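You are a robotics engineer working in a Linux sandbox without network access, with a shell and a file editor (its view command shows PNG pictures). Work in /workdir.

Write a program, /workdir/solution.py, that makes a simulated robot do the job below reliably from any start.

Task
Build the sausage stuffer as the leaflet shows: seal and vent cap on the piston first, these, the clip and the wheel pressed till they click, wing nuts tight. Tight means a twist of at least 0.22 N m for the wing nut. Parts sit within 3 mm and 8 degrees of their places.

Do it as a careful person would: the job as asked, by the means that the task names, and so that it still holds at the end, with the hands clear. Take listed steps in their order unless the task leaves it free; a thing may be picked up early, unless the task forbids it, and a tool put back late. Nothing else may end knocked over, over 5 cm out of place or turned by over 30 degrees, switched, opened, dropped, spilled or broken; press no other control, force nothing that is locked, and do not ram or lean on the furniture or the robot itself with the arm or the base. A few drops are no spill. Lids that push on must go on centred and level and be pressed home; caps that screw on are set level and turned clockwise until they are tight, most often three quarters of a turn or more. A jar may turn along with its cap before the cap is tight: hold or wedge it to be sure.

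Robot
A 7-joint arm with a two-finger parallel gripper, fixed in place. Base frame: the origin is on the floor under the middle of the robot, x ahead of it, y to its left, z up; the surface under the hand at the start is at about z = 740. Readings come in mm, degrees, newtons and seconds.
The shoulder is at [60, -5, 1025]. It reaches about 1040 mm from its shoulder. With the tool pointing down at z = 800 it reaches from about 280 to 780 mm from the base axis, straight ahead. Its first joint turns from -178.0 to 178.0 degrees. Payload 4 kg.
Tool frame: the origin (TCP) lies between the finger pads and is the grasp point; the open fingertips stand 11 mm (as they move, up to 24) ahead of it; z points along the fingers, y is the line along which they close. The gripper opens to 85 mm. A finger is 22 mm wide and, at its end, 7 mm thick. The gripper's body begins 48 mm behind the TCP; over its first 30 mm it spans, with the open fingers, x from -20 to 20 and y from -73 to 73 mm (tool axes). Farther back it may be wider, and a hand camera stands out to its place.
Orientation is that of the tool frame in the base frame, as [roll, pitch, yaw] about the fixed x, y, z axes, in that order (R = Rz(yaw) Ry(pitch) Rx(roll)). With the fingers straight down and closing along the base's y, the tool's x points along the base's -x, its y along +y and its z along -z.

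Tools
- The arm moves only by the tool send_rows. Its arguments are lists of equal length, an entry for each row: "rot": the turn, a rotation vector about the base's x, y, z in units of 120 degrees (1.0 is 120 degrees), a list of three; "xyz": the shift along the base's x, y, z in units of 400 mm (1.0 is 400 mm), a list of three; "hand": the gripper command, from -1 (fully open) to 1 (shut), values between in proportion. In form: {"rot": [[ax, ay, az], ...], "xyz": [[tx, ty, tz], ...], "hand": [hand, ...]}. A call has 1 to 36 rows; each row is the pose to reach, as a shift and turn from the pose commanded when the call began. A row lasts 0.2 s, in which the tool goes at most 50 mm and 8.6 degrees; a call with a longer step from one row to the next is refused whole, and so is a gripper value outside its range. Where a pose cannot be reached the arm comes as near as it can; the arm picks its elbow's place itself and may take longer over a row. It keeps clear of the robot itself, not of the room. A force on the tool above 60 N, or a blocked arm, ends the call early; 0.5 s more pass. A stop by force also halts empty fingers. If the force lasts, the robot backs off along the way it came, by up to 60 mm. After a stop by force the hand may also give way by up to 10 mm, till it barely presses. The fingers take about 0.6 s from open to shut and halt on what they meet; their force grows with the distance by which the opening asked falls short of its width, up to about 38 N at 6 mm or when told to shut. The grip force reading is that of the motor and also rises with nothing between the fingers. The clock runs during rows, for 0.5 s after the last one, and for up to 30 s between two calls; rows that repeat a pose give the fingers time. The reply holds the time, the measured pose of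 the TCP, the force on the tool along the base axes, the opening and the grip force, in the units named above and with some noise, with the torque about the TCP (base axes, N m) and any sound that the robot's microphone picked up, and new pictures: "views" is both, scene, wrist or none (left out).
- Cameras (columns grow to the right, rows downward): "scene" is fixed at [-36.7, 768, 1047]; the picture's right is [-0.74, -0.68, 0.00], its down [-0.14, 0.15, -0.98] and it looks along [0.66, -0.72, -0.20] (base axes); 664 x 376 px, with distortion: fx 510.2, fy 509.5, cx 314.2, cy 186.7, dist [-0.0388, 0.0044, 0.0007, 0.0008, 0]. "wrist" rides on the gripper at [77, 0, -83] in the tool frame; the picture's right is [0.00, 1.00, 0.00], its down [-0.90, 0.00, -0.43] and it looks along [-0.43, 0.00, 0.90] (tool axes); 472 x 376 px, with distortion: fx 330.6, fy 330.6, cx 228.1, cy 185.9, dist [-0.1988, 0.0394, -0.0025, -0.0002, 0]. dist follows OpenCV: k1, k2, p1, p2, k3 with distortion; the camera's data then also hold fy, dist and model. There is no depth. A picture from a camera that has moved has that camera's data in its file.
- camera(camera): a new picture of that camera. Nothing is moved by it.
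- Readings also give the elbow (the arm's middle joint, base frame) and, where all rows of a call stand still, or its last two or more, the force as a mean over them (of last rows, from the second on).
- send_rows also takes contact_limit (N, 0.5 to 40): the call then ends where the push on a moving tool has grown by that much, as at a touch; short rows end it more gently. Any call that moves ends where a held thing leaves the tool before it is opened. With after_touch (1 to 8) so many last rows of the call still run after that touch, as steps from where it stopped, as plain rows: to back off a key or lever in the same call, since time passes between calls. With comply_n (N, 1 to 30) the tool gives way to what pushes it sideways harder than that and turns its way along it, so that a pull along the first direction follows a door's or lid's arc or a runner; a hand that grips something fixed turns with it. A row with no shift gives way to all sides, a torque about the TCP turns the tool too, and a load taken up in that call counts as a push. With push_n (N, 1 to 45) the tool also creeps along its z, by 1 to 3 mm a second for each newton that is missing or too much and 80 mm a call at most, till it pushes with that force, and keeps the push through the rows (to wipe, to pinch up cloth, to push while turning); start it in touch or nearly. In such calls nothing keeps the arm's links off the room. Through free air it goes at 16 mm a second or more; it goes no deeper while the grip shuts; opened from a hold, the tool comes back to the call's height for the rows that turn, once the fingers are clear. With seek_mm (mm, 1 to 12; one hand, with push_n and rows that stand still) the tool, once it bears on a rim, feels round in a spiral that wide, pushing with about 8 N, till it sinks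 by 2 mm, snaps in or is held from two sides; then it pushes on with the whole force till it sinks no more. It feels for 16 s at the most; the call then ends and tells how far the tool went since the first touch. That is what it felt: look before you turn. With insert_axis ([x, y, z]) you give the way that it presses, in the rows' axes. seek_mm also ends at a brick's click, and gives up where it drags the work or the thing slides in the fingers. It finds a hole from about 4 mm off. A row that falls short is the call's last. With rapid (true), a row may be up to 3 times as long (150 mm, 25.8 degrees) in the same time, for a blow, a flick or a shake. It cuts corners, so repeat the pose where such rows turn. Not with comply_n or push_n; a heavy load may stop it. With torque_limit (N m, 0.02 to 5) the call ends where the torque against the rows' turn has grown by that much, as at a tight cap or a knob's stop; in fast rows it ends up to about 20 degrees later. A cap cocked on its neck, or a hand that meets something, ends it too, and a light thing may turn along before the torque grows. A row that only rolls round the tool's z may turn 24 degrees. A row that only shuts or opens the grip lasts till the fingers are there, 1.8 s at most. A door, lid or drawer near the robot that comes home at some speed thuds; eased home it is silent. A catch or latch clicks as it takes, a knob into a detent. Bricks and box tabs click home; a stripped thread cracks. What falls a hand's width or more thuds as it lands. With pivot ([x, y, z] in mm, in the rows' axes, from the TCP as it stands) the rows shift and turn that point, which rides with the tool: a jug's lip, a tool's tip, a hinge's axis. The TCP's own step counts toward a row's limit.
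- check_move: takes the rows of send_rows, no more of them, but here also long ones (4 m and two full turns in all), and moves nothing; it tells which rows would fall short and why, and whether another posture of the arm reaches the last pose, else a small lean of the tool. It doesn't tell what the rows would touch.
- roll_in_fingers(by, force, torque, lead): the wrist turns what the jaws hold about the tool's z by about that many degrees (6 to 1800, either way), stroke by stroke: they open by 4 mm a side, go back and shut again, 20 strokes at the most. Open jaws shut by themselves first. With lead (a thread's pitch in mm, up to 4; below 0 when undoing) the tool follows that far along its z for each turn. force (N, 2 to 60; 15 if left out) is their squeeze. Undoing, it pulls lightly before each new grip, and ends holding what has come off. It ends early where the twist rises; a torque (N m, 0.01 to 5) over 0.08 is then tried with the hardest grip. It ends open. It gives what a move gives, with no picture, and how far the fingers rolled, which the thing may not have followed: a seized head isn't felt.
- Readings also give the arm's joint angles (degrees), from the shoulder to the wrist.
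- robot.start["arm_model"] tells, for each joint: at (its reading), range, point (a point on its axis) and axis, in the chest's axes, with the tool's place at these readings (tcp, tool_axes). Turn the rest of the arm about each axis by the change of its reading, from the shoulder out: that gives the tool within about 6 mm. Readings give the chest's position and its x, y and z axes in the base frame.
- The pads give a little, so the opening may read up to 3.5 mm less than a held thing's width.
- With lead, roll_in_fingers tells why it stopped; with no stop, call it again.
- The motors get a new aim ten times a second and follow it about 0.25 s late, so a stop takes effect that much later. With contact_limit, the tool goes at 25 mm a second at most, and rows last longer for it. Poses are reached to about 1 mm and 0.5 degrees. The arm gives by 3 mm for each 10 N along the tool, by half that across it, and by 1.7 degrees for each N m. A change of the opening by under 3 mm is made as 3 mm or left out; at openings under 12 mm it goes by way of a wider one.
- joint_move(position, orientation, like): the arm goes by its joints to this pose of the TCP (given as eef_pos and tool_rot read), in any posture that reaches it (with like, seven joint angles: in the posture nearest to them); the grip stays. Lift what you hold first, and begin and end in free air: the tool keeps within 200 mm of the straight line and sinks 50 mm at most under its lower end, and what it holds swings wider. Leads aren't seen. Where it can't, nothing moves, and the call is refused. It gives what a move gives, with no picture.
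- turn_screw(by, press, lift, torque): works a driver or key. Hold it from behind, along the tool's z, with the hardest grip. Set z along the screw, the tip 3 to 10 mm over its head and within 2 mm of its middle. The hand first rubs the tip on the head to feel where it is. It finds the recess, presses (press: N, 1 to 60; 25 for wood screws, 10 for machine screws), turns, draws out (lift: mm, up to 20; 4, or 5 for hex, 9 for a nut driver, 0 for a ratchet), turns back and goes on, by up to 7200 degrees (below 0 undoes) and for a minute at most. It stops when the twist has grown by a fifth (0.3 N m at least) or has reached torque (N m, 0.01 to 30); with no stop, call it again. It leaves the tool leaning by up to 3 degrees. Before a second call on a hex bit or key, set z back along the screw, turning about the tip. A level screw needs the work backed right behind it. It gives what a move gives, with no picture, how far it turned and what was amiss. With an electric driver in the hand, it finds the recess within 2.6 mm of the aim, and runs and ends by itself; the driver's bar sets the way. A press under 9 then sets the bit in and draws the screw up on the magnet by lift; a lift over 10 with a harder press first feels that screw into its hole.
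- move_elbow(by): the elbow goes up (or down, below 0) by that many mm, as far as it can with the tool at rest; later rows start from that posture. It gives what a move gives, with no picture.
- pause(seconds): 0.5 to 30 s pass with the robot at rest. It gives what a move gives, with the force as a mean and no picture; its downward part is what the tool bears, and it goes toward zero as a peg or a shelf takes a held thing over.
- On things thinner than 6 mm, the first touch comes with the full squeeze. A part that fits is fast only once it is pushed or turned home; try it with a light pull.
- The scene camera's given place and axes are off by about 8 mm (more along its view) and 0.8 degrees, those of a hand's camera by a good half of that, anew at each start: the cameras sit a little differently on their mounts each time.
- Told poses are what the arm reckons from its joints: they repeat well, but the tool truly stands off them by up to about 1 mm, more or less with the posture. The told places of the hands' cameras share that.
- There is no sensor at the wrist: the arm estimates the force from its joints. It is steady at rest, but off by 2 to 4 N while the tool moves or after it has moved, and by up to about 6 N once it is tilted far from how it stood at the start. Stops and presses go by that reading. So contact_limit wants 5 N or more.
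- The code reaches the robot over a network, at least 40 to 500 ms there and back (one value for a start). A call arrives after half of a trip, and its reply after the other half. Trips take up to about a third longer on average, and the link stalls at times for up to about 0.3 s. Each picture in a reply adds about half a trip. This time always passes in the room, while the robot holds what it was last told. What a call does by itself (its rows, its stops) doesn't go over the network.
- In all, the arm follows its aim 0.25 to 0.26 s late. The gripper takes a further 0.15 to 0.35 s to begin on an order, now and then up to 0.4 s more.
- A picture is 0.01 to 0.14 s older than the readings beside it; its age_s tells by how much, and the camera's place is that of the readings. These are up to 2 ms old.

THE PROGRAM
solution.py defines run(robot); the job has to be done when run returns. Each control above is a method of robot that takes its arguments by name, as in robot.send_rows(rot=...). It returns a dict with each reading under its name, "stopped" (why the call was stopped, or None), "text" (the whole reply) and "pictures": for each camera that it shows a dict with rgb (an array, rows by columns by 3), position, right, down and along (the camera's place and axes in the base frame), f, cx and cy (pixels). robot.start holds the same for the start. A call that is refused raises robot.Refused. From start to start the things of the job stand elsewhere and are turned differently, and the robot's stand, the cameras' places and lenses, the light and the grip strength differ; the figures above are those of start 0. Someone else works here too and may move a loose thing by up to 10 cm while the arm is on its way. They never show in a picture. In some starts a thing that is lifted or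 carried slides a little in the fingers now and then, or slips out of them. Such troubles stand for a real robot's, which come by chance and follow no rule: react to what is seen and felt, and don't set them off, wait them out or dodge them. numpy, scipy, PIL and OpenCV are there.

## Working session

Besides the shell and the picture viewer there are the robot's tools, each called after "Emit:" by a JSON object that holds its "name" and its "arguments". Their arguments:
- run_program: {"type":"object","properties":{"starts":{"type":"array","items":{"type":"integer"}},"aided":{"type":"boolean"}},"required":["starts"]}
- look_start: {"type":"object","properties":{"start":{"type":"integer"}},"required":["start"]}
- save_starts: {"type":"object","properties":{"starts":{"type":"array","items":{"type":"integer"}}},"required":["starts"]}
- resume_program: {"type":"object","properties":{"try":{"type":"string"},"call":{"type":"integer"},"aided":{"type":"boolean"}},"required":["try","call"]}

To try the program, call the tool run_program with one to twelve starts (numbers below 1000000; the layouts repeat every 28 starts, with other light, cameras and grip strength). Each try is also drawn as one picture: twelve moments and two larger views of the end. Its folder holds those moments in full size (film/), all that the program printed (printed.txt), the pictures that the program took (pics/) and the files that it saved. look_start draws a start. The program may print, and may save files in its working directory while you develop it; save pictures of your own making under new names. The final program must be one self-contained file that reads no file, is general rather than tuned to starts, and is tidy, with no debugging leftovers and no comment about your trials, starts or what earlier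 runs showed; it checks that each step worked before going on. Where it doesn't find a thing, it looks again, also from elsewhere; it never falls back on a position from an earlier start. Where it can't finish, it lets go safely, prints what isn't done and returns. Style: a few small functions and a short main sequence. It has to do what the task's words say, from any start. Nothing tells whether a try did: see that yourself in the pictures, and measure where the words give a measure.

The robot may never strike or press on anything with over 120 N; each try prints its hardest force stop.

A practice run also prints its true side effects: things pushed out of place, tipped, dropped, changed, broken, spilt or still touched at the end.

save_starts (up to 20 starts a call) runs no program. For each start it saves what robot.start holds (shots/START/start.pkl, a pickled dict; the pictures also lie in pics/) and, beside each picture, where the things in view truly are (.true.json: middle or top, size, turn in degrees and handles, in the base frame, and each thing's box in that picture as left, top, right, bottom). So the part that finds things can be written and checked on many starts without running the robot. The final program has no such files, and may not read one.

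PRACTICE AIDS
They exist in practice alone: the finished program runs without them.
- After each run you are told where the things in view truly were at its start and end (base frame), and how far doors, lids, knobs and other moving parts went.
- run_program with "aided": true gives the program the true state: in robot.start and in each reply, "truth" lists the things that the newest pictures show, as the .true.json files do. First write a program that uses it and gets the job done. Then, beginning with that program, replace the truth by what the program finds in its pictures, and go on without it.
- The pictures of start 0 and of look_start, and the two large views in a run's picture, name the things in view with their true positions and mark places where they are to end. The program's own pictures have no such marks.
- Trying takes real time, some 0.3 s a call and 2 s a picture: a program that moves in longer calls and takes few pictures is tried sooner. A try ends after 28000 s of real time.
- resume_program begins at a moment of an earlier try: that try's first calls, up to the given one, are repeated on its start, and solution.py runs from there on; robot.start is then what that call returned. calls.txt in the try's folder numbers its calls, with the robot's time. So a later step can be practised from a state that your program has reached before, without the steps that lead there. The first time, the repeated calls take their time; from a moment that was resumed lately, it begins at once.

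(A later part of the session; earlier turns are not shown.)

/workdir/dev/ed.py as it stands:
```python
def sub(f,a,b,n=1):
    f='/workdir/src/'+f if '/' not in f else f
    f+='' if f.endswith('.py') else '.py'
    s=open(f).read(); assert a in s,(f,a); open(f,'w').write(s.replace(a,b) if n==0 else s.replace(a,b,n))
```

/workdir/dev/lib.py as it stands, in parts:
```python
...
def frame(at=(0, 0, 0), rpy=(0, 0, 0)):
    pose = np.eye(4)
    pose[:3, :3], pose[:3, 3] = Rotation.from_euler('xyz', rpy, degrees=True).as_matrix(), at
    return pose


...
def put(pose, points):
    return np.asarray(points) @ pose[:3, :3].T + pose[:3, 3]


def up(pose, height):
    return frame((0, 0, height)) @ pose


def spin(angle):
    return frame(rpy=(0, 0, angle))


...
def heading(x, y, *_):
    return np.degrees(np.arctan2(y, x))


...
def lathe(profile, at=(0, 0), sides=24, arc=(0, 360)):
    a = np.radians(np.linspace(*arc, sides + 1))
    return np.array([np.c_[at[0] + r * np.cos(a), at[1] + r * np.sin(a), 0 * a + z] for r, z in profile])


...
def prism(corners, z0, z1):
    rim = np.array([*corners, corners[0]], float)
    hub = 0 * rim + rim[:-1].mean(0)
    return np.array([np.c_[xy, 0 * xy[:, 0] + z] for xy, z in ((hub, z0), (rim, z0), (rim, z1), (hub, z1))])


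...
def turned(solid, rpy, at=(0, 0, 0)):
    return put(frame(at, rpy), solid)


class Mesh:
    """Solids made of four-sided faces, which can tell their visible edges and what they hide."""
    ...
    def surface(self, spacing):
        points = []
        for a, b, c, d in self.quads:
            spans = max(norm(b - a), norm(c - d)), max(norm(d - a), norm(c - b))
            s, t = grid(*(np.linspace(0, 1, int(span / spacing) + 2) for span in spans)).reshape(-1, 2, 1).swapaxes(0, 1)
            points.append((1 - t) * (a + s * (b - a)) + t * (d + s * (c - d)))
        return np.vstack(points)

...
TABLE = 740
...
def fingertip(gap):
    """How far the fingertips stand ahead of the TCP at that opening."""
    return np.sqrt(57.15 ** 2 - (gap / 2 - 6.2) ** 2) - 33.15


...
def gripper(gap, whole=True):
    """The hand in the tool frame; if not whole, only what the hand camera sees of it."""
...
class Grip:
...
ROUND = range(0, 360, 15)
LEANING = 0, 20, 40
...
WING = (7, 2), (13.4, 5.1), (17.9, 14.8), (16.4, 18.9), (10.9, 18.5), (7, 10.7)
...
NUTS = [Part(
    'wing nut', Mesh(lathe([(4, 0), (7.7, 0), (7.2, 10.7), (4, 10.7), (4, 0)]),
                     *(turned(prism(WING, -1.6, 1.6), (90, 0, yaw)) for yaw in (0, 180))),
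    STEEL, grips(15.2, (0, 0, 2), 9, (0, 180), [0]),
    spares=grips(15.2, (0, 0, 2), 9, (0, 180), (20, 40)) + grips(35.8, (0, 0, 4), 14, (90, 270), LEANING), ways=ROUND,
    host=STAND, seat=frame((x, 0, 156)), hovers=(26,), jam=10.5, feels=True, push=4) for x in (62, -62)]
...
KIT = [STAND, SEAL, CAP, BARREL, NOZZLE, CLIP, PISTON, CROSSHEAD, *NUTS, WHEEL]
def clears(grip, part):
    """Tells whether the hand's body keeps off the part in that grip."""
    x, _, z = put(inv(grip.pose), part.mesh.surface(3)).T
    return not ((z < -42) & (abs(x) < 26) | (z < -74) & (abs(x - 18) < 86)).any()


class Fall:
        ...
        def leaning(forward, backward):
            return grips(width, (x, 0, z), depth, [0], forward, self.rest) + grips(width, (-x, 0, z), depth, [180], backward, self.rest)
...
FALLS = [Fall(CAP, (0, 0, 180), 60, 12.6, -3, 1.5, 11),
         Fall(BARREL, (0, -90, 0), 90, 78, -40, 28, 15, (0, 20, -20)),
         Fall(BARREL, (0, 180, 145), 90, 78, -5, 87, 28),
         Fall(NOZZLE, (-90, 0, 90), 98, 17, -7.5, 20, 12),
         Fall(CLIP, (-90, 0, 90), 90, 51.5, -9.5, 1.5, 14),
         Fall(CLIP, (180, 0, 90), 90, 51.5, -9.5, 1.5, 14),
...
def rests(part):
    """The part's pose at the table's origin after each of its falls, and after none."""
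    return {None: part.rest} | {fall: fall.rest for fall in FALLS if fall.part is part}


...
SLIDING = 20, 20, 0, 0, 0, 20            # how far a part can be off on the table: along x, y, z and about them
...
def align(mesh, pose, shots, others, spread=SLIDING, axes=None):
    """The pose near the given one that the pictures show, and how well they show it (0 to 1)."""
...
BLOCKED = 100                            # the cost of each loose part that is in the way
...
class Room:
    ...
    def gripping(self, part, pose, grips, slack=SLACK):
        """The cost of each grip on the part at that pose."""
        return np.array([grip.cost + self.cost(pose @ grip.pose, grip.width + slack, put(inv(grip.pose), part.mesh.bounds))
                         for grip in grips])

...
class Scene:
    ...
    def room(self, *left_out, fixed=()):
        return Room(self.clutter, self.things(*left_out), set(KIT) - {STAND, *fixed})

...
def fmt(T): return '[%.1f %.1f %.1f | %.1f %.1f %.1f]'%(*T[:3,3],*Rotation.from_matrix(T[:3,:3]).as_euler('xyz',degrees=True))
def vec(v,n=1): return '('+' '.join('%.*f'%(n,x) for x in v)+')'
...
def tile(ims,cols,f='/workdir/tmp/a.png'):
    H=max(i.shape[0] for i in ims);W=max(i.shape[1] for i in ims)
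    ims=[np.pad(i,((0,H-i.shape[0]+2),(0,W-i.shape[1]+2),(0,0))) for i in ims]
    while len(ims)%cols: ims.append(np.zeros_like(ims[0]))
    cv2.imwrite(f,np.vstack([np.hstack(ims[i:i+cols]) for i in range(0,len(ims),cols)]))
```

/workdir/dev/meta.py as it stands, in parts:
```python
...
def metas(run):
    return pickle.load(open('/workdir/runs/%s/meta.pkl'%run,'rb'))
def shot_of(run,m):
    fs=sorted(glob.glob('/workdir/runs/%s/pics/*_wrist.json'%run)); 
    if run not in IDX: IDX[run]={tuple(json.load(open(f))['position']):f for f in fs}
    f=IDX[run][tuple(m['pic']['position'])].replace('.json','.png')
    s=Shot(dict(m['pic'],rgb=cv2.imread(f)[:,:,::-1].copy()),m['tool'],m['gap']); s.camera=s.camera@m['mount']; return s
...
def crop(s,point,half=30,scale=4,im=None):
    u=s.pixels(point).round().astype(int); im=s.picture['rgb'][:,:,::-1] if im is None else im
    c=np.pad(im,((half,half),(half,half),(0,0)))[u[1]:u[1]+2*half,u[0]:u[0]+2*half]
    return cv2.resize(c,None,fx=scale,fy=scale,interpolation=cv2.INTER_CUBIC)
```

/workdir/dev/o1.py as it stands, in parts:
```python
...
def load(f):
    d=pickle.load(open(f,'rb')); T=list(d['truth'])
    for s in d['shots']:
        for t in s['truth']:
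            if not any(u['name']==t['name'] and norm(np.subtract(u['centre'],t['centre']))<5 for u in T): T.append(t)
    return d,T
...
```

```bash
cd /workdir; cat dev/log.py dev/drop.py dev/drop2.py dev/dbg.py; cat build.sh res.sh dev/show.sh; ls runs | tail -20
```

```text
# ======== logging add-on
LOG=open('log.txt','w'); CTX=dict(depth=0,arm=None,fitter=None,n=0,truth=None,meta=[],loud=False,locating=0)
def log(*a):
    print('%4d %6.0f'%(CTX['n'],CTX['arm'].reply['t'] if CTX['arm'] else 0),' '*CTX['depth']+' '.join(map(str,a)),file=LOG,flush=True)
def brief(a):
    if isinstance(a,Part): return a.name+(str(NUTS.index(a)) if a in NUTS else '')
    if isinstance(a,np.ndarray) and a.shape==(4,4): return fmt(a)
    if isinstance(a,Grip): return 'grip(%.0f)'%a.width
    if isinstance(a,(int,float,bool,np.floating,np.bool_)): return '%.4g'%a
    if isinstance(a,np.ndarray) and a.size<7: return vec(a)
    return ''
def trace(cls,name,loud=False,result=False):
    f=getattr(cls,name)
    def g(self,*a,**k):
        if cls is Fitter: CTX['fitter']=self
        log(name,*map(brief,a)); CTX['depth']+=1; was=CTX['loud']; CTX['loud']=loud or was; t=time.process_time()
        try:
            r=f(self,*a,**k)
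            if result: log('->',brief(r))
            return r
        except Trouble as e:
            if not getattr(e,'told',0): log('TROUBLE',e,'gap',CTX['arm'].gap); e.told=1
            raise
        finally: CTX['depth']-=1; CTX['loud']=was
    setattr(cls,name,g)
for n in 'right take pick set_down recover shelve clear draw_stand fetch insert fit tamp tighten mount release'.split(): trace(Fitter,n)
for n in 'begin sweep find upend'.split(): trace(Scene,n)
trace(Scene,'confirm',result=True)
trace(Arm,'bear',True); trace(Arm,'lower',True); trace(Arm,'turn',True); trace(Arm,'wring',True); trace(Arm,'feel',True)
_note=Arm.note
def note(self,o):
    CTX['arm']=self
    try: return _note(self,o)
    finally:
        if CTX['loud'] or o['stopped'] or o.get('heard'): log('.',fmt(self.pose),'F',vec(self.force),'Tz %.2f'%o['ft_torque'][2],'gap',o['finger_gap'],o.get('heard',''),(o['stopped'] or '')[:50],o['text'].split('first touch')[-1][:30].replace('\n',' ') if CTX.get('text') else '')
Arm.note=note
class Enough(Exception): pass
class Counted:
    def __init__(self,robot): self.r=robot; self.start=robot.start; self.Refused=robot.Refused
    def __getattr__(self,name):
        def f(**k):
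            CTX['n']+=1
            if CTX['n']>LIMIT: raise Enough
            try: o=getattr(self.r,name)(**k)
            except self.Refused as e: log('REFUSED',name,e,k if name=='joint_move' else '',vec(CTX['arm'].angles)); raise
            if name=='camera': CTX['truth']=o.get('truth')
            return o
        return f
def versus(part,pose):
    if not part: return ''
    c=[t for t in CTX['truth'] or [] if t['name']==TRUE_NAME[part.name]]
    if not c: return ''
    b=part.mesh.bounds.mean(0); m=put(pose,b); t=min(c,key=lambda t:norm(m-t['centre']))
    return 'est-true %s yaw %.0f/%.0f tilt %s'%(vec(m-t['centre']),heading(*pose[:,0]),t['yaw'],t['tilt'])
def owner(mesh):
    sc=CTX['fitter'].scene if CTX['fitter'] else None
    return next((p for p in KIT if p.mesh.solids[0] is mesh.solids[0]),None)
_align=align
def align(mesh,pose,shots,others,*a,**k):
    new,m=_align(mesh,pose,shots,others,*a,**k); p=owner(mesh); CTX['last']=new
    if not CTX['locating']:
        log('align',brief(p),'d',vec(change(pose,new)),'m %.2f'%m,fmt(new),versus(p,new))
        snap(shots,mesh,new,others,p)
    else: CTX['cands'].append('%.2f+%.2f'%(CTX['fill'],m))
    return new,m
def snap(shots,mesh,new,others,p):
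    sc=CTX['fitter'].scene
    if len(shots)<5: cv2.imwrite('v%04d_%s.jpg'%(CTX['n'],brief(p).replace(' ','')),np.hstack([overlay(s,[(mesh,new)],others) for s in shots]),[cv2.IMWRITE_JPEG_QUALITY,88])
_spot=spot
def spot(*a):
    for pose,fill in _spot(*a):
        CTX['fill']=fill
        if fill<=.4 and CTX['locating']: CTX['cands'].append('%.2f'%fill)
        yield pose,fill
_locate=Scene.locate
def locate(self,part,shots,*a):
    sides=a[2] if len(a)>2 else []
    CTX['locating']=1; CTX['cands']=[]; old=self.poses.get(part)
    r=_locate(self,part,shots,*a); CTX['locating']=0
    log('locate',brief(part),' '.join(CTX['cands']),*([fmt(self.poses[part]),versus(part,self.poses[part]) if len(shots)==1 else ''] if r else ['NOT FOUND']))
    if r: snap([*shots,*sides],self.mesh(part),self.poses[part],self.things(part).values(),part)
    return r
Scene.locate=locate
_sight=Fitter.sight
def sight(self):
    old=self.held; s=_sight(self); p,u,_=s.edges(self.scene.mesh(self.part),s.tool@old,[])
    log('SIGHT',brief(self.part),'px %.1f'%norm(s.pixels(p,CTX['last'])-u,axis=1).mean(),'old',versus(self.part,s.tool@old),'fit',versus(self.part,s.tool@self.held)); return s
Fitter.sight=sight
_insert=Fitter.insert
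def insert(self,part,seat):
    r=_insert(self,part,seat); log('IN',brief(part),vec(change(self.scene.poses[part.host]@seat@inv(self.held),self.arm.pose))); return r
Fitter.insert=insert
_feel=Arm.feel
def feel(self):
    CTX['text']=1
    try: return _feel(self)
    finally: CTX['text']=0
Arm.feel=feel
_take=Fitter.take
def take(self,part,grip):
    r=_take(self,part,grip); log('TOOK gap',self.arm.gap,'of',grip.width,fmt(self.arm.pose),vec(change(inv(grip.pose),r))); return r
Fitter.take=take
_hollow=hollow
def hollow(pose,shots):
    r=_hollow(pose,shots); log('hollow %.2f'%r,fmt(pose)); return r
_cal=calibrate
def calibrate(pose,shots):
    r=_cal(pose,shots); log('calibrate',fmt(r[0]),vec(change(np.eye(4),r[1])),'m %.2f'%r[2]); return r
_shoot=Scene.shoot
def shoot(self):
    s=_shoot(self); f=CTX['fitter']
    CTX['meta'].append(dict(n=CTX['n'],pic={k:v for k,v in s.picture.items() if k!='rgb'},tool=s.tool,gap=self.arm.gap,mount=self.mount,table=self.table,truth=CTX['truth'],
        poses={KIT.index(p):T for p,T in self.poses.items()},upset=[KIT.index(p) for p in self.upset],fitted=[KIT.index(p) for p in self.fitted],held=f.held,part=KIT.index(f.part) if f.part else None))
    pickle.dump(CTX['meta'],open('meta.pkl','wb'))
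    return s
Scene.shoot=shoot
_init=Fitter.__init__
def init(self,robot):
    CTX['fitter']=self; _init(self,robot)
    if STATE:
        sc=self.scene; S=pickle.loads(zlib.decompress(base64.b64decode(STATE))); CTX['n']=CTX['from']=S['n']
        sc.mount,sc.table,sc.clutter=S['mount'],S['table'],np.float32(S['clutter']).repeat(2,0).repeat(2,1); sc.poses={KIT[k]:T for k,T in S['poses'].items()}
        sc.fitted=tuple(KIT[k] for k in S['fitted']); self.seats={KIT[k]:T for k,T in S['seats'].items()}; self.clicked={KIT[k] for k in S['clicked']}; self.arm.opening=S['opening']; CTX['skip']=S['step']
Fitter.__init__=init
_persist=persist
def persist(fitter,name,step):
    sc=fitter.scene; CTX['step']=CTX.get('step',-1)+1
    if CTX['step']<CTX.get('skip',0): return True
    pickle.dump(dict(step=CTX['step'],n=CTX['n'],mount=sc.mount,table=sc.table,clutter=np.uint16(sc.clutter[::2,::2]),poses={KIT.index(p):T for p,T in sc.poses.items()},fitted=[KIT.index(p) for p in sc.fitted],
        seats={KIT.index(p):T for p,T in fitter.seats.items()},clicked=[KIT.index(p) for p in fitter.clicked],opening=fitter.arm.opening),open('state_%04d.pkl'%CTX['n'],'wb'))
    log('=====',name,'cpu %.0f'%time.process_time())
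    return _persist(fitter,name,step)
import zlib,base64,warnings; warnings.filterwarnings('ignore',message='Gimbal')
LIMIT=2500; STATE=None; _run=run
def run(robot):
    try: _run(Counted(robot))
    except Enough: print('cut at the call limit')
    log('end cpu %.0f'%time.process_time())


# ======== let go of each part once on its way, to practise getting it back
DROPPED=set(); SKIP=(); _ins=Fitter.insert
def insert(self,part,seat):
    arm,sc=self.arm,self.scene
    if part in DROPPED or part.name in SKIP: return _ins(self,part,seat)
    DROPPED.add(part); f=0 if RNG.random()<.45 else RNG.uniform(.1,.9)
    if f==0: arm.move(drawn_in(up(arm.pose,RNG.uniform(110,170)))); on=np.array([0,0,90.,0,0,0])
    else:
        arm.rise(); end=drawn_in(cruising(up(sc.poses[part.host]@seat@inv(self.held),part.hovers[0]),arm.load))
        now=arm.angles; then=now+f*(joints(end)-now); hops=int(np.max(np.abs(then-now)/(45,35,60,45,50,40,170)))+1
        for q in np.linspace(now,then,hops+1)[1:]: arm.hop(arm.aloft(q),q)
        on=change(arm.pose,end)*(1,1,0,0,0,0); on*=min(1,60/norm(on))
    on=change(arm.pose,drawn_in(moved(arm.pose,on))); arm.load=None; arm.opening=min(85,arm.gap+6)
    arm.rows(np.outer([1,2,3,3,3],on)/3); log('DROPPED',brief(part),'%.2f'%f,fmt(arm.pose))
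    raise Trouble('let go')
Fitter.insert=insert
Fitter.tighten=lambda self,nut:None
def run(robot):
    global RNG
    RNG=np.random.default_rng(SEED+int(robot.start['eef_pos'][0]*10+robot.start['truth'][0]['centre'][1]))
    fitter=Fitter(Counted(robot))
    steps=[(p.name,partial(fitter.mount,p)) for p in KIT[1:]]; steps.insert(2,('stand',fitter.draw_stand)); steps.insert(0,('find',fitter.scene.begin))
    out=[]
    try:
        for name,step in steps:
            log('=====',name); n=CTX['n']; whys=[]
            for attempt in range(5):
                try:
                    if attempt: fitter.recover()
                    step(attempt); break
                except (Trouble,robot.Refused) as e:
                    if str(e)!='let go': whys.append(str(e))
            else:
                print('FAILED',name,n,whys)
                if name in ('seal','barrel','piston','crosshead','find','stand'): break
                try: fitter.recover()
                except Trouble: pass
                continue
            out.append('%s %d%s'%(name,CTX['n']-n,whys or ''))
    except Enough: print('cut')
    print('; '.join(out))
SEED=1; LIMIT=2600


# ======== let go of loose parts over the table, again and again, to practise getting them back
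def tilt_of(f,part):
    T=CTX['truth']; c=[t for t in T if t['name']==TRUE_NAME[part.name]]
    if not c or part not in f.scene.poses: return 'unseen'
    t=min(c,key=lambda t:norm(f.scene.poses[part][:2,3]-t['centre'][:2])); return 'tilt %s %s'%(t['tilt'],vec(t['centre'],0))
def run(robot):
    RNG=np.random.default_rng(SEED+int(robot.start['eef_pos'][0]*10+robot.start['truth'][0]['centre'][1]))
    f=Fitter(Counted(robot)); sc,arm=f.scene,f.arm; sc.begin(0); lost=set()
    try:
      for k in WHICH:
        part=KIT[k]; log('=====',part.name); whys=[]
        if part in lost: continue
        try:
            sc.upset.discard(part); f.right(part); gs=[*part.grips]; costs=sc.room(part).gripping(part,sc.poses[part],gs)
            if costs.min()>=BLOCKED: gs=[*part.spares]; costs=sc.room(part).gripping(part,sc.poses[part],gs)
            if not len(costs) or costs.min()>=BLOCKED: print(part.name,'no grip'); lost.add(part); continue
            f.pick(part,gs[costs.argmin()]); arm.move(drawn_in(up(arm.pose,RNG.uniform(110,170))))
        except Trouble as e: print(part.name,'not taken',e); f.recover(); continue
        on=change(arm.pose,drawn_in(moved(arm.pose,np.r_[RNG.normal(0,8,2),90.,0,0,0]))); arm.load=None; arm.opening=min(85,arm.gap+6)
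        arm.rows(np.outer([1,2,3,3,3],on)/3); log('DROPPED',brief(part),fmt(arm.pose)); n=CTX['n']; first=None
        for attempt in range(3):
            try:
                f.recover()
                if not first: sc.find(part); first=tilt_of(f,part)
                if attempt or not sc.ready(part): f.shelve(part) if not attempt else 0; f.right(part)
                break
            except (Trouble,robot.Refused) as e: whys.append(str(e))
        else: lost.add(part); f.recover()
        print('LOST' if part in lost else 'ok',part.name,n,first,'->',tilt_of(f,part),CTX['n']-n,'calls',whys or '')
    except Enough: print('cut')
SEED=1; LIMIT=2600; WHICH=[8,9,8,9,8,9]


# ======== development helpers
import pickle, time, json, sys
TRUE_NAME={'stand':'stuffer stand','piston':'stuffer piston','seal':'piston seal','vent cap':'vent cap','barrel':'stuffer barrel','nozzle':'stuffing nozzle','clip':'nozzle clip','crosshead':'stuffer crosshead','wing nut':'wing nut','wheel':'hand wheel'}
def true_poses(T):
    out={}
    for p in KIT:
        c=[t for t in T if t['name']==TRUE_NAME[p.name]]
        if p in NUTS: c=sorted(c,key=lambda t:t['centre'][1])[NUTS.index(p):]
        if not c: continue
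        t=c[0]; off={'stand':9,'barrel':5.5,'nozzle':33.7}.get(p.name,0)
        out[p]=frame((*t['centre'][:2],TABLE),(0,0,t['yaw']))@frame((0,off,0))@p.rest
    return out
def true_clutter(T):
    H=np.full(CELLS,TABLE,np.float32)
    for t in T:
        if t['name']=='stuffer stand':
            x,y=(np.array(t['centre'][:2])-CORNER).astype(int); H[x+150:x+300,y-215:y+215]=1005
        elif t['name'] not in TRUE_NAME.values() and t['name']!='leaflet':
            x,y=(np.array(t['centre'][:2])-CORNER).astype(int); r=int(max(t['size'][:2])/2); H[x-r:x+r,max(0,y-r):max(0,y+r)]=t['foot_top_z'][1]
    return H
def fmt(T): return '[%.1f %.1f %.1f | %.1f %.1f %.1f]'%(*T[:3,3],*Rotation.from_matrix(T[:3,:3]).as_euler('xyz',degrees=True))
def vec(v,n=1): return '('+' '.join('%.*f'%(n,x) for x in v)+')'
def overlay(shot,things,others=(),scale=2):
    im=(255*(shot.picture['rgb'][:,:,::-1]/255.)**.75).astype(np.uint8); im=cv2.resize(im,None,fx=scale,fy=scale,interpolation=cv2.INTER_CUBIC)
    things=list(things)
    for k,(m,T) in enumerate(things):
        for u in shot.edges(m,T,list(others))[1]: cv2.circle(im,tuple(np.round((u+.5)*scale-.5).astype(int)),0,(255,255,0),2 if scale>2 else 1)
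    return im
def tile(ims,cols,f='/workdir/tmp/a.png'):
    H=max(i.shape[0] for i in ims);W=max(i.shape[1] for i in ims)
    ims=[np.pad(i,((0,H-i.shape[0]+2),(0,W-i.shape[1]+2),(0,0))) for i in ims]
    while len(ims)%cols: ims.append(np.zeros_like(ims[0]))
    cv2.imwrite(f,np.vstack([np.hstack(ims[i:i+cols]) for i in range(0,len(ims),cols)]))
#!/bin/sh
# build.sh [addon]: solution.py from the sections, with a development add-on if given
cd /workdir; cat src/*.py dev/dbg.py > dev/lib.py
if [ -n "$1" ]; then cat dev/lib.py "$@" > solution.py; else cat src/*.py > solution.py; fi
python3 -m py_compile solution.py
#!/bin/sh
# res.sh state.pkl limit: a build that resumes from a saved state
cd /workdir; python3 -c "
import zlib,base64,sys
print('STATE=%r; LIMIT=$2'%base64.b64encode(zlib.compress(open('$1','rb').read())))" > tmp/state.py
./build.sh dev/log.py tmp/state.py $3
#!/bin/sh
# show.sh run from to [width]: the log between two call numbers, shortened
awk -v a=$2 -v b=$3 '$1>=a && $1<=b' /workdir/runs/$1/log.txt | sed 's/\(locate [a-z ]*[0-9]* [^ ]*\) [0-9.+ ]*/\1 /; s/  */ /g; s/stopped in row/STOP/; s/: the force on the tool changed.*//; s/est-true/e/g' | cut -c1-${4:-165}
034_start17
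035_start17
036_start17
037_start26
038_start27
039_start0
039_start1
039_start18
039_start19
039_start2
039_start21
039_start22
039_start25
039_start3
039_start4
039_start6
039_start7
040_start0
040_start19
041_start0
```

```bash
cd /workdir; ls runs/041_start0 | head -100 | tr '\n' ' '; cat dev/meta.py; python3 - <<'E'
import pickle
M=pickle.load(open('/workdir/runs/041_start0/meta.pkl','rb'))
for m in M:
    if 175<m['n']<300:
        print(m['n'],[ {k:t[k] for k in t if k in('centre','size','yaw','tilt','foot_top_z')} for t in m['truth'] if t['name']=='wing nut' and t['tilt']>50])
E
```

```text
calls.txt film film.png log.txt meta.pkl pics printed.txt solution.py v0053_wingnut0.jpg v0058_wingnut0.jpg v0070_wingnut0.jpg v0086_wingnut0.jpg v0091_wingnut0.jpg v0107_wingnut0.jpg v0112_wingnut1.jpg v0117_wingnut1.jpg v0123_wingnut0.jpg v0127_wingnut1.jpg v0132_wingnut1.jpg v0141_wingnut1.jpg v0155_wingnut1.jpg v0159_wingnut1.jpg v0164_wingnut1.jpg v0181_wingnut1.jpg v0197_wingnut1.jpg v0202_wingnut1.jpg v0223_wingnut1.jpg v0236_wingnut1.jpg v0241_wingnut1.jpg v0254_wingnut1.jpg v0267_wingnut1.jpg v0272_wingnut1.jpg v0281_wingnut1.jpg v0295_wingnut1.jpg from lib import *
import glob,os
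def metas(run):
    return pickle.load(open('/workdir/runs/%s/meta.pkl'%run,'rb'))
def shot_of(run,m):
    fs=sorted(glob.glob('/workdir/runs/%s/pics/*_wrist.json'%run)); 
    if run not in IDX: IDX[run]={tuple(json.load(open(f))['position']):f for f in fs}
    f=IDX[run][tuple(m['pic']['position'])].replace('.json','.png')
    s=Shot(dict(m['pic'],rgb=cv2.imread(f)[:,:,::-1].copy()),m['tool'],m['gap']); s.camera=s.camera@m['mount']; return s
IDX={}
def crop(s,point,half=30,scale=4,im=None):
    u=s.pixels(point).round().astype(int); im=s.picture['rgb'][:,:,::-1] if im is None else im
    c=np.pad(im,((half,half),(half,half),(0,0)))[u[1]:u[1]+2*half,u[0]:u[0]+2*half]
    return cv2.resize(c,None,fx=scale,fy=scale,interpolation=cv2.INTER_CUBIC)
181 [{'centre': [534.0, 179.0, 752.0], 'size': [36.0, 17.0, 20.0], 'yaw': 83.0, 'tilt': 61, 'foot_top_z': [734.0, 770.0]}, {'centre': [473.0, 110.0, 747.0], 'size': [36.0, 17.0, 20.0], 'yaw': -100.0, 'tilt': 98, 'foot_top_z': [733.0, 761.0]}]
186 [{'centre': [534.0, 179.0, 752.0], 'size': [36.0, 17.0, 20.0], 'yaw': 83.0, 'tilt': 61, 'foot_top_z': [734.0, 770.0]}, {'centre': [473.0, 110.0, 747.0], 'size': [36.0, 17.0, 20.0], 'yaw': -100.0, 'tilt': 98, 'foot_top_z': [733.0, 761.0]}]
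192 [{'centre': [534.0, 179.0, 752.0], 'size': [36.0, 17.0, 20.0], 'yaw': 83.0, 'tilt': 61, 'foot_top_z': [734.0, 770.0]}, {'centre': [473.0, 110.0, 747.0], 'size': [36.0, 17.0, 20.0], 'yaw': -100.0, 'tilt': 98, 'foot_top_z': [733.0, 761.0]}]
197 [{'centre': [534.0, 179.0, 752.0], 'size': [36.0, 17.0, 20.0], 'yaw': 83.0, 'tilt': 61, 'foot_top_z': [734.0, 770.0]}, {'centre': [473.0, 110.0, 747.0], 'size': [36.0, 17.0, 20.0], 'yaw': -100.0, 'tilt': 98, 'foot_top_z': [733.0, 761.0]}]
202 [{'centre': [534.0, 179.0, 752.0], 'size': [36.0, 17.0, 20.0], 'yaw': 83.0, 'tilt': 61, 'foot_top_z': [734.0, 770.0]}, {'centre': [473.0, 110.0, 747.0], 'size': [36.0, 17.0, 20.0], 'yaw': -100.0, 'tilt': 98, 'foot_top_z': [733.0, 761.0]}]
223 [{'centre': [534.0, 179.0, 752.0], 'size': [36.0, 17.0, 20.0], 'yaw': 83.0, 'tilt': 61, 'foot_top_z': [734.0, 770.0]}, {'centre': [566.0, -148.0, 747.0], 'size': [36.0, 17.0, 20.0], 'yaw': 180.0, 'tilt': 98, 'foot_top_z': [733.0, 761.0]}]
227 [{'centre': [534.0, 179.0, 752.0], 'size': [36.0, 17.0, 20.0], 'yaw': 83.0, 'tilt': 61, 'foot_top_z': [734.0, 770.0]}, {'centre': [566.0, -148.0, 747.0], 'size': [36.0, 17.0, 20.0], 'yaw': 180.0, 'tilt': 98, 'foot_top_z': [733.0, 761.0]}]
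231 [{'centre': [534.0, 179.0, 752.0], 'size': [36.0, 17.0, 20.0], 'yaw': 83.0, 'tilt': 61, 'foot_top_z': [734.0, 770.0]}, {'centre': [566.0, -148.0, 747.0], 'size': [36.0, 17.0, 20.0], 'yaw': 180.0, 'tilt': 98, 'foot_top_z': [733.0, 761.0]}]
236 [{'centre': [534.0, 179.0, 752.0], 'size': [36.0, 17.0, 20.0], 'yaw': 83.0, 'tilt': 61, 'foot_top_z': [734.0, 770.0]}, {'centre': [566.0, -148.0, 747.0], 'size': [36.0, 17.0, 20.0], 'yaw': 180.0, 'tilt': 98, 'foot_top_z': [733.0, 761.0]}]
241 [{'centre': [534.0, 179.0, 752.0], 'size': [36.0, 17.0, 20.0], 'yaw': 83.0, 'tilt': 61, 'foot_top_z': [734.0, 770.0]}, {'centre': [566.0, -148.0, 747.0], 'size': [36.0, 17.0, 20.0], 'yaw': 180.0, 'tilt': 98, 'foot_top_z': [733.0, 761.0]}]
254 [{'centre': [534.0, 179.0, 752.0], 'size': [36.0, 17.0, 20.0], 'yaw': 83.0, 'tilt': 61, 'foot_top_z': [734.0, 770.0]}, {'centre': [570.0, -149.0, 747.0], 'size': [36.0, 17.0, 20.0], 'yaw': 175.0, 'tilt': 98, 'foot_top_z': [733.0, 761.0]}]
258 [{'centre': [534.0, 179.0, 752.0], 'size': [36.0, 17.0, 20.0], 'yaw': 83.0, 'tilt': 61, 'foot_top_z': [734.0, 770.0]}, {'centre': [570.0, -149.0, 747.0], 'size': [36.0, 17.0, 20.0], 'yaw': 175.0, 'tilt': 98, 'foot_top_z': [733.0, 761.0]}]
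262 [{'centre': [534.0, 179.0, 752.0], 'size': [36.0, 17.0, 20.0], 'yaw': 83.0, 'tilt': 61, 'foot_top_z': [734.0, 770.0]}, {'centre': [570.0, -149.0, 747.0], 'size': [36.0, 17.0, 20.0], 'yaw': 175.0, 'tilt': 98, 'foot_top_z': [733.0, 761.0]}]
267 [{'centre': [534.0, 179.0, 752.0], 'size': [36.0, 17.0, 20.0], 'yaw': 83.0, 'tilt': 61, 'foot_top_z': [734.0, 770.0]}, {'centre': [570.0, -149.0, 747.0], 'size': [36.0, 17.0, 20.0], 'yaw': 175.0, 'tilt': 98, 'foot_top_z': [733.0, 761.0]}]
272 [{'centre': [534.0, 179.0, 752.0], 'size': [36.0, 17.0, 20.0], 'yaw': 83.0, 'tilt': 61, 'foot_top_z': [734.0, 770.0]}, {'centre': [570.0, -149.0, 747.0], 'size': [36.0, 17.0, 20.0], 'yaw': 175.0, 'tilt': 98, 'foot_top_z': [733.0, 761.0]}]
281 [{'centre': [534.0, 179.0, 752.0], 'size': [36.0, 17.0, 20.0], 'yaw': 83.0, 'tilt': 61, 'foot_top_z': [734.0, 770.0]}, {'centre': [674.0, -176.0, 747.0], 'size': [36.0, 17.0, 20.0], 'yaw': 71.0, 'tilt': 98, 'foot_top_z': [733.0, 761.0]}]
285 [{'centre': [534.0, 179.0, 752.0], 'size': [36.0, 17.0, 20.0], 'yaw': 83.0, 'tilt': 61, 'foot_top_z': [734.0, 770.0]}, {'centre': [674.0, -176.0, 747.0], 'size': [36.0, 17.0, 20.0], 'yaw': 71.0, 'tilt': 98, 'foot_top_z': [733.0, 761.0]}]
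290 [{'centre': [534.0, 179.0, 752.0], 'size': [36.0, 17.0, 20.0], 'yaw': 83.0, 'tilt': 61, 'foot_top_z': [734.0, 770.0]}, {'centre': [674.0, -176.0, 747.0], 'size': [36.0, 17.0, 20.0], 'yaw': 71.0, 'tilt': 98, 'foot_top_z': [733.0, 761.0]}]
295 [{'centre': [534.0, 179.0, 752.0], 'size': [36.0, 17.0, 20.0], 'yaw': 83.0, 'tilt': 61, 'foot_top_z': [734.0, 770.0]}, {'centre': [674.0, -176.0, 747.0], 'size': [36.0, 17.0, 20.0], 'yaw': 71.0, 'tilt': 98, 'foot_top_z': [733.0, 761.0]}]
```

```bash
cd /workdir/dev; export OMP_NUM_THREADS=1 OPENBLAS_NUM_THREADS=1; cat > t16.py <<'E'
from meta import *
run='041_start0'; M=metas(run); ims=[]
for n0,pose in ((223,frame((566.9,-156.9,748.6),(-98,0,1.8))),(281,frame((666.2,-173.1,748.6),(-98,0,-107.8)))):
    ms=[m for m in M if n0<=m['n']<n0+15]; shots=[shot_of(run,m) for m in ms]
    for s in shots: ims.append(crop(s,put(pose,(0,0,9)),40,4))
    for roll in (-20,-14,-7,0,7,14,20):
        p=pose@spin(roll)
        q,m=align(NUTS[0].mesh,p,shots,[],SLIDING); print(n0,roll,'%.2f'%m,fmt(q))
    q,m=align(NUTS[0].mesh,pose,shots,[],(5,5,3,8,8,8)); print('free %.2f'%m,fmt(q))
tile(ims,4)
E
python3 t16.py
```

```text
223 -20 0.44 [566.6 -156.9 748.6 | -98.5 -19.8 4.3]
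223 -14 0.45 [567.2 -157.0 748.6 | -98.2 -13.9 6.9]
223 -7 0.47 [567.0 -156.9 748.6 | -98.1 -6.9 2.2]
223 0 0.53 [566.9 -156.9 748.6 | -98.0 0.0 1.7]
223 7 0.61 [566.4 -157.0 748.6 | -98.1 6.9 0.0]
223 14 0.63 [566.5 -157.0 748.6 | -98.2 13.9 0.1]
223 20 0.61 [566.7 -157.0 748.6 | -98.5 19.8 -0.3]
free 0.64 [566.2 -157.1 747.8 | -97.9 11.7 -0.2]
281 -20 0.42 [665.3 -173.6 748.6 | -98.5 -19.8 -98.9]
281 -14 0.44 [665.8 -173.3 748.6 | -98.2 -13.9 -101.8]
281 -7 0.45 [666.0 -173.1 748.6 | -98.1 -6.9 -107.3]
281 0 0.52 [666.2 -173.3 748.6 | -98.0 0.0 -107.3]
281 7 0.58 [666.1 -172.9 748.6 | -98.1 6.9 -108.7]
281 14 0.61 [666.1 -173.0 748.6 | -98.2 13.9 -108.7]
281 20 0.55 [666.0 -173.0 748.6 | -98.5 19.8 -109.1]
free 0.61 [666.1 -172.8 748.3 | -99.3 10.5 -108.9]
```

View /workdir/tmp/a.png

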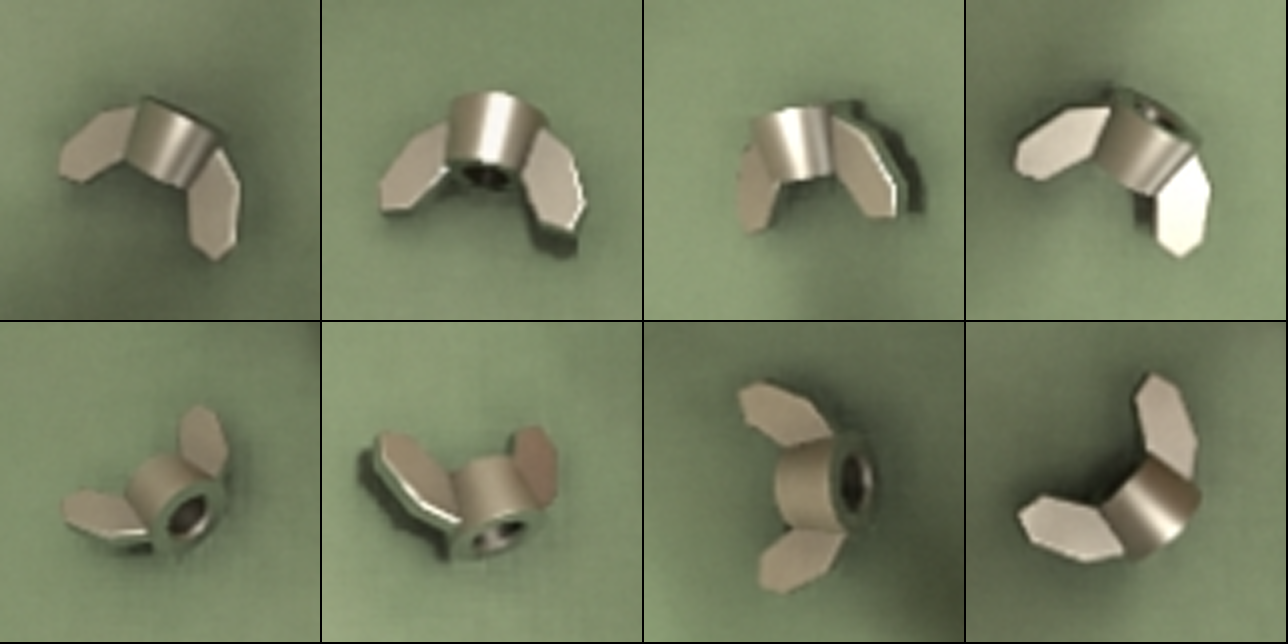

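```bash
cd /workdir; python3 -c "
import cv2
a=cv2.imread('runs/041_start0/v0295_wingnut1.jpg'); print(a.shape); cv2.imwrite('tmp/a.png',cv2.resize(a,None,fx=.42,fy=.42,interpolation=cv2.INTER_AREA))"; python3 - <<'E'
import pickle
M=pickle.load(open('/workdir/runs/041_start0/meta.pkl','rb'))
seen={}
for m in M:
    for t in m['truth']: seen[t['name']]=t
for t in seen.values(): print(t['name'],t['centre'],t['size'],t['yaw'])
E
```

```text
(752, 3776, 3)
stuffer stand [606.0, 194.0, 824.0] [170.0, 122.0, 169.0] -89.0
stuffer barrel [619.0, 444.0, 797.0] [78.0, 89.0, 115.0] 85.0
stuffing nozzle [432.0, 255.0, 751.0] [32.0, 72.0, 32.0] -78.0
stuffer piston [647.0, 24.0, 822.0] [70.0, 70.0, 164.0] -140.0
stuffer crosshead [460.0, -1.0, 751.0] [152.0, 28.0, 22.0] -132.0
nozzle clip [374.0, 342.0, 748.0] [52.0, 17.0, 17.0] 55.0
piston seal [530.0, 352.0, 745.0] [71.0, 71.0, 10.0] -66.0
vent cap [535.0, -75.0, 746.0] [13.0, 13.0, 16.0] -151.0
wing nut [674.0, -176.0, 747.0] [36.0, 17.0, 20.0] 71.0
hand wheel [567.0, -19.0, 752.0] [58.0, 58.0, 25.0] 125.0
yellow sprouting tier [466.0, -240.0, 761.0] [130.0, 110.0, 42.0] 61.0
orange sprouting tier [641.0, -264.0, 761.0] [130.0, 110.0, 42.0] 11.0
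siphon cap [488.0, -378.0, 751.0] [18.0, 18.0, 22.0] -89.0
wooden lid knob [418.0, -394.0, 754.0] [26.0, 26.0, 28.0] -89.0
leaflet [863.0, -432.0, 873.0] [420.0, 193.0, 265.0] -89.0
sprouter catch bowl [614.0, -436.0, 765.0] [120.0, 120.0, 50.0] -89.0
```

View /workdir/tmp/a.png

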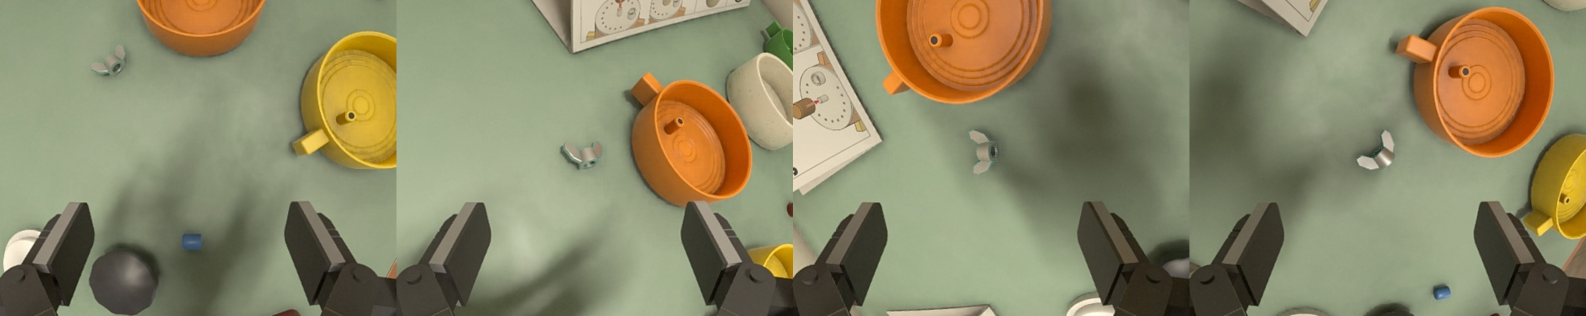

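```bash
cd /workdir/dev; export OMP_NUM_THREADS=1 OPENBLAS_NUM_THREADS=1; cat > t17.py <<'E'
from meta import *
run='041_start0'; M=metas(run)
sets=[]
for n0,pose in ((223,frame((566.4,-157,747.8),(-98,13,0))),(281,frame((666.1,-172.9,748),(-98,13,-108.8))),(181,frame((483.0,108.8,748),(-98,13,80)))):
    sets.append((pose,[shot_of(run,m) for m in M if n0<=m['n']<n0+17]))
for r0,r1,h in ((7.7,7.2,10.7),(7.7,6.3,10.7),(8,6.6,10.7),(8.3,6.8,10.7),(8.3,6.8,11.3),(8,7,10.7),(8.3,7.2,10.7),(8,6.6,10.2)):
    mesh=Mesh(lathe([(4,0),(r0,0),(r1,h),(4,h),(4,0)]),*(turned(prism(WING,-1.6,1.6),(90,0,y)) for y in (0,180)))
    out=[]
    for pose,shots in sets:
        ms=[]
        for s in shots:
            q,m=align(mesh,pose,[s],[],(3,3,1,2,2,2)); ms.append(m)
        out.append(np.mean(ms))
    print(r0,r1,h,vec(out,3))
E
python3 t17.py; cat ed.py
```

```text
7.7 7.2 10.7 (0.625 0.633 0.626)
7.7 6.3 10.7 (0.622 0.623 0.657)
8 6.6 10.7 (0.639 0.652 0.666)
8.3 6.8 10.7 (0.658 0.658 0.682)
8.3 6.8 11.3 (0.652 0.658 0.683)
8 7 10.7 (0.649 0.648 0.652)
8.3 7.2 10.7 (0.655 0.663 0.664)
8 6.6 10.2 (0.596 0.620 0.640)
def sub(f,a,b,n=1):
    f='/workdir/src/'+f if '/' not in f else f
    f+='' if f.endswith('.py') else '.py'
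    s=open(f).read(); assert a in s,(f,a); open(f,'w').write(s.replace(a,b) if n==0 else s.replace(a,b,n))
```

```bash
cd /workdir; grep -n "TROUBLE\|=====\|DROPPED" runs/040_start0/log.txt | cut -c1-150 | tail -50; cat dev/t15.py | head -30
```

```text
1:   0      0 ===== find
26:  49    107 ===== seal
44:  87    173   DROPPED seal 0.00 [514.1 382.6 979.9 | -179.6 -49.8 11.1]
45:  87    173   TROUBLE let go
96: 195    363 ===== vent cap
145: 309    558   DROPPED vent cap 0.60 [662.8 -7.7 972.4 | -135.5 12.0 -92.9]
146: 309    558   TROUBLE let go
283: 636   1215 ===== stand
285: 636   1215 ===== barrel
299: 666   1271   DROPPED barrel 0.00 [603.5 438.2 1077.8 | 180.0 -15.1 69.7]
300: 666   1271   TROUBLE let go
340: 731   1416 ===== nozzle
351: 750   1449   DROPPED nozzle 0.55 [527.8 193.8 981.8 | 179.8 -20.7 5.6]
352: 750   1449   TROUBLE let go
400: 846   1656 ===== clip
411: 863   1689   DROPPED clip 0.57 [530.8 223.0 971.0 | -179.7 -30.5 -15.0]
412: 863   1689   TROUBLE let go
467:1006   1995 ===== piston
482:1041   2057   DROPPED piston 0.00 [566.1 -128.9 1098.3 | -179.8 -15.1 -77.9]
483:1041   2057   TROUBLE let go
523:1113   2193 ===== crosshead
534:1135   2227   DROPPED crosshead 0.28 [550.1 93.1 977.4 | -179.7 0.2 59.6]
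535:1135   2227   TROUBLE let go
590:1278   2594 ===== wing nut
601:1299   2631   DROPPED wing nut0 0.79 [616.0 133.3 976.0 | 180.0 -0.1 -18.3]
602:1299   2631   TROUBLE let go
618:1338   2711        TROUBLE the fingers missed the wing nut
635:1375   2788        TROUBLE the fingers missed the wing nut
651:1415   2871        TROUBLE the fingers missed the wing nut
667:1449   2949        TROUBLE the fingers missed the wing nut
669:1452   2954 ===== wing nut
680:1467   2984   DROPPED wing nut1 0.00 [430.1 155.5 990.8 | -179.7 0.2 88.0]
681:1467   2984   TROUBLE let go
697:1501   3058        TROUBLE the fingers missed the wing nut
713:1538   3136        TROUBLE the fingers missed the wing nut
729:1572   3212        TROUBLE the fingers missed the wing nut
745:1608   3292        TROUBLE the fingers missed the wing nut
747:1610   3295 ===== wheel
758:1633   3331   DROPPED wheel 0.15 [591.3 67.0 975.7 | -179.9 -0.1 27.2]
759:1633   3331   TROUBLE let go
774:1662   3387      TROUBLE the wheel cannot be gripped
787:1685   3468      TROUBLE the wheel cannot be gripped
801:1711   3552      TROUBLE the wheel cannot be gripped
815:1737   3637      TROUBLE the wheel cannot be gripped
from lib import *
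for f in FALLS:
    print(f.part.name,len(f.holds),[clears(g,f.part) for g in f.turns],[int(round(np.degrees(np.arcsin((f.rest@g.pose)[0,2])))) for g in f.holds[:14]],'low onto %.1f'%min(put(f.onto@g.pose,gripper(round(min(85,g.width+16))).corners)[:,2].min() for g in f.turns), vec(put(f.onto,[(0,0,0)])[0]))
f=FALLS[2]; print(put(f.rest,(0,-49,18)),put(f.onto,(0,-49,18)))
for g in f.turns: print(put(inv(g.pose),OUTLET.reshape(-1,3)).min(0),put(inv(g.pose),OUTLET.reshape(-1,3)).max(0))
```

```bash
cd /workdir; mkdir -p old/src_041 && cp src/*.py old/src_041/; cat > /tmp/e.py <<'E'
from ed import sub
sub('c_parts',"lathe([(4, 0), (7.7, 0), (7.2, 10.7), (4, 10.7), (4, 0)])","lathe([(4, 0), (8.3, 0), (6.8, 10.7), (4, 10.7), (4, 0)])")
sub('c_parts',"depth, rolls=(0,)):","depth, rolls=(0,), leans=None):")
sub('c_parts',"self.turns = leaning([max(turn / 2, turn - 45)], [-min(turn / 2, 45)])","self.turns = leaning(*leans or ([max(turn / 2, turn - 45)], [-min(turn / 2, 45)]))")
sub('c_parts',"*(Fall(nut, (-98, 0, 90), 75, 35.8, -5.5, 1.2, 8) for nut in NUTS),","*(Fall(nut, (-98, s * 14, 90 - s * 2), 73, 35.5, -5.5, 0.4, 8, leans=([], [-13])) for nut in NUTS for s in (1, -1)),")
sub('c_parts','''class Fall:''','''def pinches(part, pose):
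    """Makeshift grips on the part as it happens to lie: across its middle, wherever the pads bear opposite each other."""
    rest = frame(-put(pose, part.mesh.surface(1.5)).mean(0)) @ pose
    found = []
    for yaw, share in product(ROUND, (0.1, 0.5)):
        points = put(spin(-yaw) @ rest, part.mesh.surface(1.5))
        low, top = points[:, 2].min(), points[:, 2].max()
        low = max(low + share * (top - low), top - 50)
        points = points[(abs(points[:, 0]) < 11) & (points[:, 2] > low + 1.5)]
        left, right = (points[s * points[:, 1] > (s * points[:, 1]).max() - 1] for s in (1, -1))
        width = np.ptp(points[:, 1])
        skew = norm(np.maximum(0, np.maximum(left.min(0) - right.max(0), right.min(0) - left.max(0)))[::2]) / width
        if width < 79 and skew < 0.3:
            found += [Grip(grip.pose, width, grip.cost + share + 10 * skew)
                      for grip in grips(width, (0, left[:, 1].max() - width / 2, low), 14, [yaw], LEANING, rest)]
    return [grip for grip in found if clears(grip, part)]


class Fall:''')
sub('h_fitter','''        costs = room.gripping(part, self.scene.poses[part], grips)
        if costs.min() >= BLOCKED:''','''        if np.isinf(room.gripping(part, self.scene.poses[part], grips)).all():
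            grips = [*grips, *pinches(part, self.scene.poses[part])]
        costs = room.gripping(part, self.scene.poses[part], grips)
        if costs.min() >= BLOCKED:''')
E
cd dev; PYTHONPATH=. python3 /tmp/e.py; cd ..; ./build.sh dev/log.py dev/drop2.py; cd dev; export OMP_NUM_THREADS=1 OPENBLAS_NUM_THREADS=1
cat > t18.py <<'E'
from meta import *
for f in FALLS:
    if f.part is NUTS[0]:
        g=f.turns[0]; print(fmt(f.rest),'tips',put(f.rest,[(17.9,0,14.8),(-17.9,0,14.8)]).round(1).tolist(),'in tool',put(inv(g.pose),[(17.9,0,14.8),(-17.9,0,14.8)]).round(1).tolist(),fingertip(35.5),'low onto %.1f'%put(f.onto@g.pose,gripper(36).corners)[:,2].min(),fmt(f.onto@g.pose))
for p in KIT[1:]:
    for f,r in rests(p).items():
        t=time.time(); gs=pinches(p,up(r,TABLE)); print(p.name,fmt(r),len(gs),sorted({(int(round(heading(*(r@g.pose)[:,1]))%180),int(g.width)) for g in gs}),'%.2f'%(time.time()-t))
E
python3 t18.py 2>&1 | grep -v -i "warn\|def fmt"
```

```text
[9.2 -0.0 8.2 | -98.0 14.0 88.0] tips [[-4.9, 17.4, 1.9], [-6.1, -17.4, 10.6]] in tool [[1.7, 17.4, 23.4], [1.0, -17.4, 14.7]] 22.820706624090427 low onto 4.1 [13.7 -0.0 25.3 | 180.0 -60.0 180.0]
[9.2 0.0 8.2 | -98.0 -14.0 92.0] tips [[-6.1, 17.4, 10.6], [-4.9, -17.4, 1.9]] in tool [[1.0, 17.4, 14.7], [1.7, -17.4, 23.4]] 22.820706624090427 low onto 4.1 [13.7 0.0 25.3 | 180.0 -60.0 180.0]
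seal [0.0 0.0 0.0 | 0.0 0.0 0.0] 144 [(0, 70), (15, 70), (30, 70), (45, 70), (60, 70), (75, 70), (90, 70), (105, 70), (120, 70), (135, 70), (150, 70), (165, 70)] 0.04
vent cap [8.0 0.0 6.3 | 0.0 -90.0 0.0] 144 [(0, 15), (0, 16), (15, 17), (30, 18), (45, 18), (60, 17), (75, 14), (75, 15), (90, 12), (105, 14), (105, 15), (120, 17), (135, 18), (150, 18), (165, 17)] 0.03
vent cap [0.0 0.0 0.0 | 0.0 0.0 180.0] 144 [(0, 12), (15, 12), (30, 12), (45, 12), (60, 12), (75, 12), (90, 12), (105, 12), (120, 12), (135, 12), (150, 12), (165, 12)] 0.02
barrel [0.0 0.0 0.0 | 0.0 0.0 0.0] 48 [(0, 77), (15, 77), (30, 77), (45, 77), (60, 77), (75, 77), (90, 77), (105, 77), (120, 77), (135, 77), (150, 77), (165, 77)] 0.11
barrel [57.5 5.5 38.8 | 0.0 -90.0 0.0] 6 [(90, 77)] 0.06
barrel [0.0 -4.0 115.0 | 180.0 0.0 -35.0] 32 [(0, 77), (15, 77), (90, 77), (105, 77), (120, 77), (135, 77), (150, 77), (165, 77)] 0.09
nozzle [0.0 0.0 15.7 | 8.0 0.0 0.0] 84 [(0, 17), (0, 18), (45, 49), (60, 49), (60, 61), (75, 50), (75, 76), (90, 48), (90, 73), (105, 50), (105, 76), (120, 49), (120, 61), (135, 49)] 0.03
nozzle [0.0 0.0 1.9 | -90.0 0.0 90.0] 144 [(0, 16), (0, 17), (15, 16), (15, 17), (30, 16), (30, 17), (45, 16), (45, 17), (60, 16), (60, 17), (75, 16), (75, 17), (90, 16), (90, 17), (105, 16), (105, 17), (120, 16), (120, 17), (135, 16), (135, 17), (150, 16), (150, 17), (165, 16), (165, 17)] 0.03
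clip [0.0 0.0 0.0 | 0.0 0.0 0.0] 72 [(0, 51), (15, 53), (30, 51), (90, 15), (150, 51), (165, 53)] 0.02
clip [8.1 0.0 7.8 | -90.0 0.0 90.0] 72 [(0, 4), (60, 52), (75, 53), (90, 51), (105, 53), (120, 52)] 0.02
Traceback (most recent call last):
  File "/workdir/dev/t18.py", line 7, in <module>
    t=time.time(); gs=pinches(p,up(r,TABLE)); print(p.name,fmt(r),len(gs),sorted({(int(round(heading(*(r@g.pose)[:,1]))%180),int(g.width)) for g in gs}),'%.2f'%(time.time()-t))
                      ~~~~~~~^^^^^^^^^^^^^^^
  File "/workdir/dev/lib.py", line 475, in pinches
    left, right = (points[s * points[:, 1] > (s * points[:, 1]).max() - 1] for s in (1, -1))
    ^^^^^^^^^^^
  File "/workdir/dev/lib.py", line 475, in <genexpr>
    left, right = (points[s * points[:, 1] > (s * points[:, 1]).max() - 1] for s in (1, -1))
                                             ~~~~~~~~~~~~~~~~~~~~~~^^
ValueError: zero-size array to reduction operation maximum which has no identity
```

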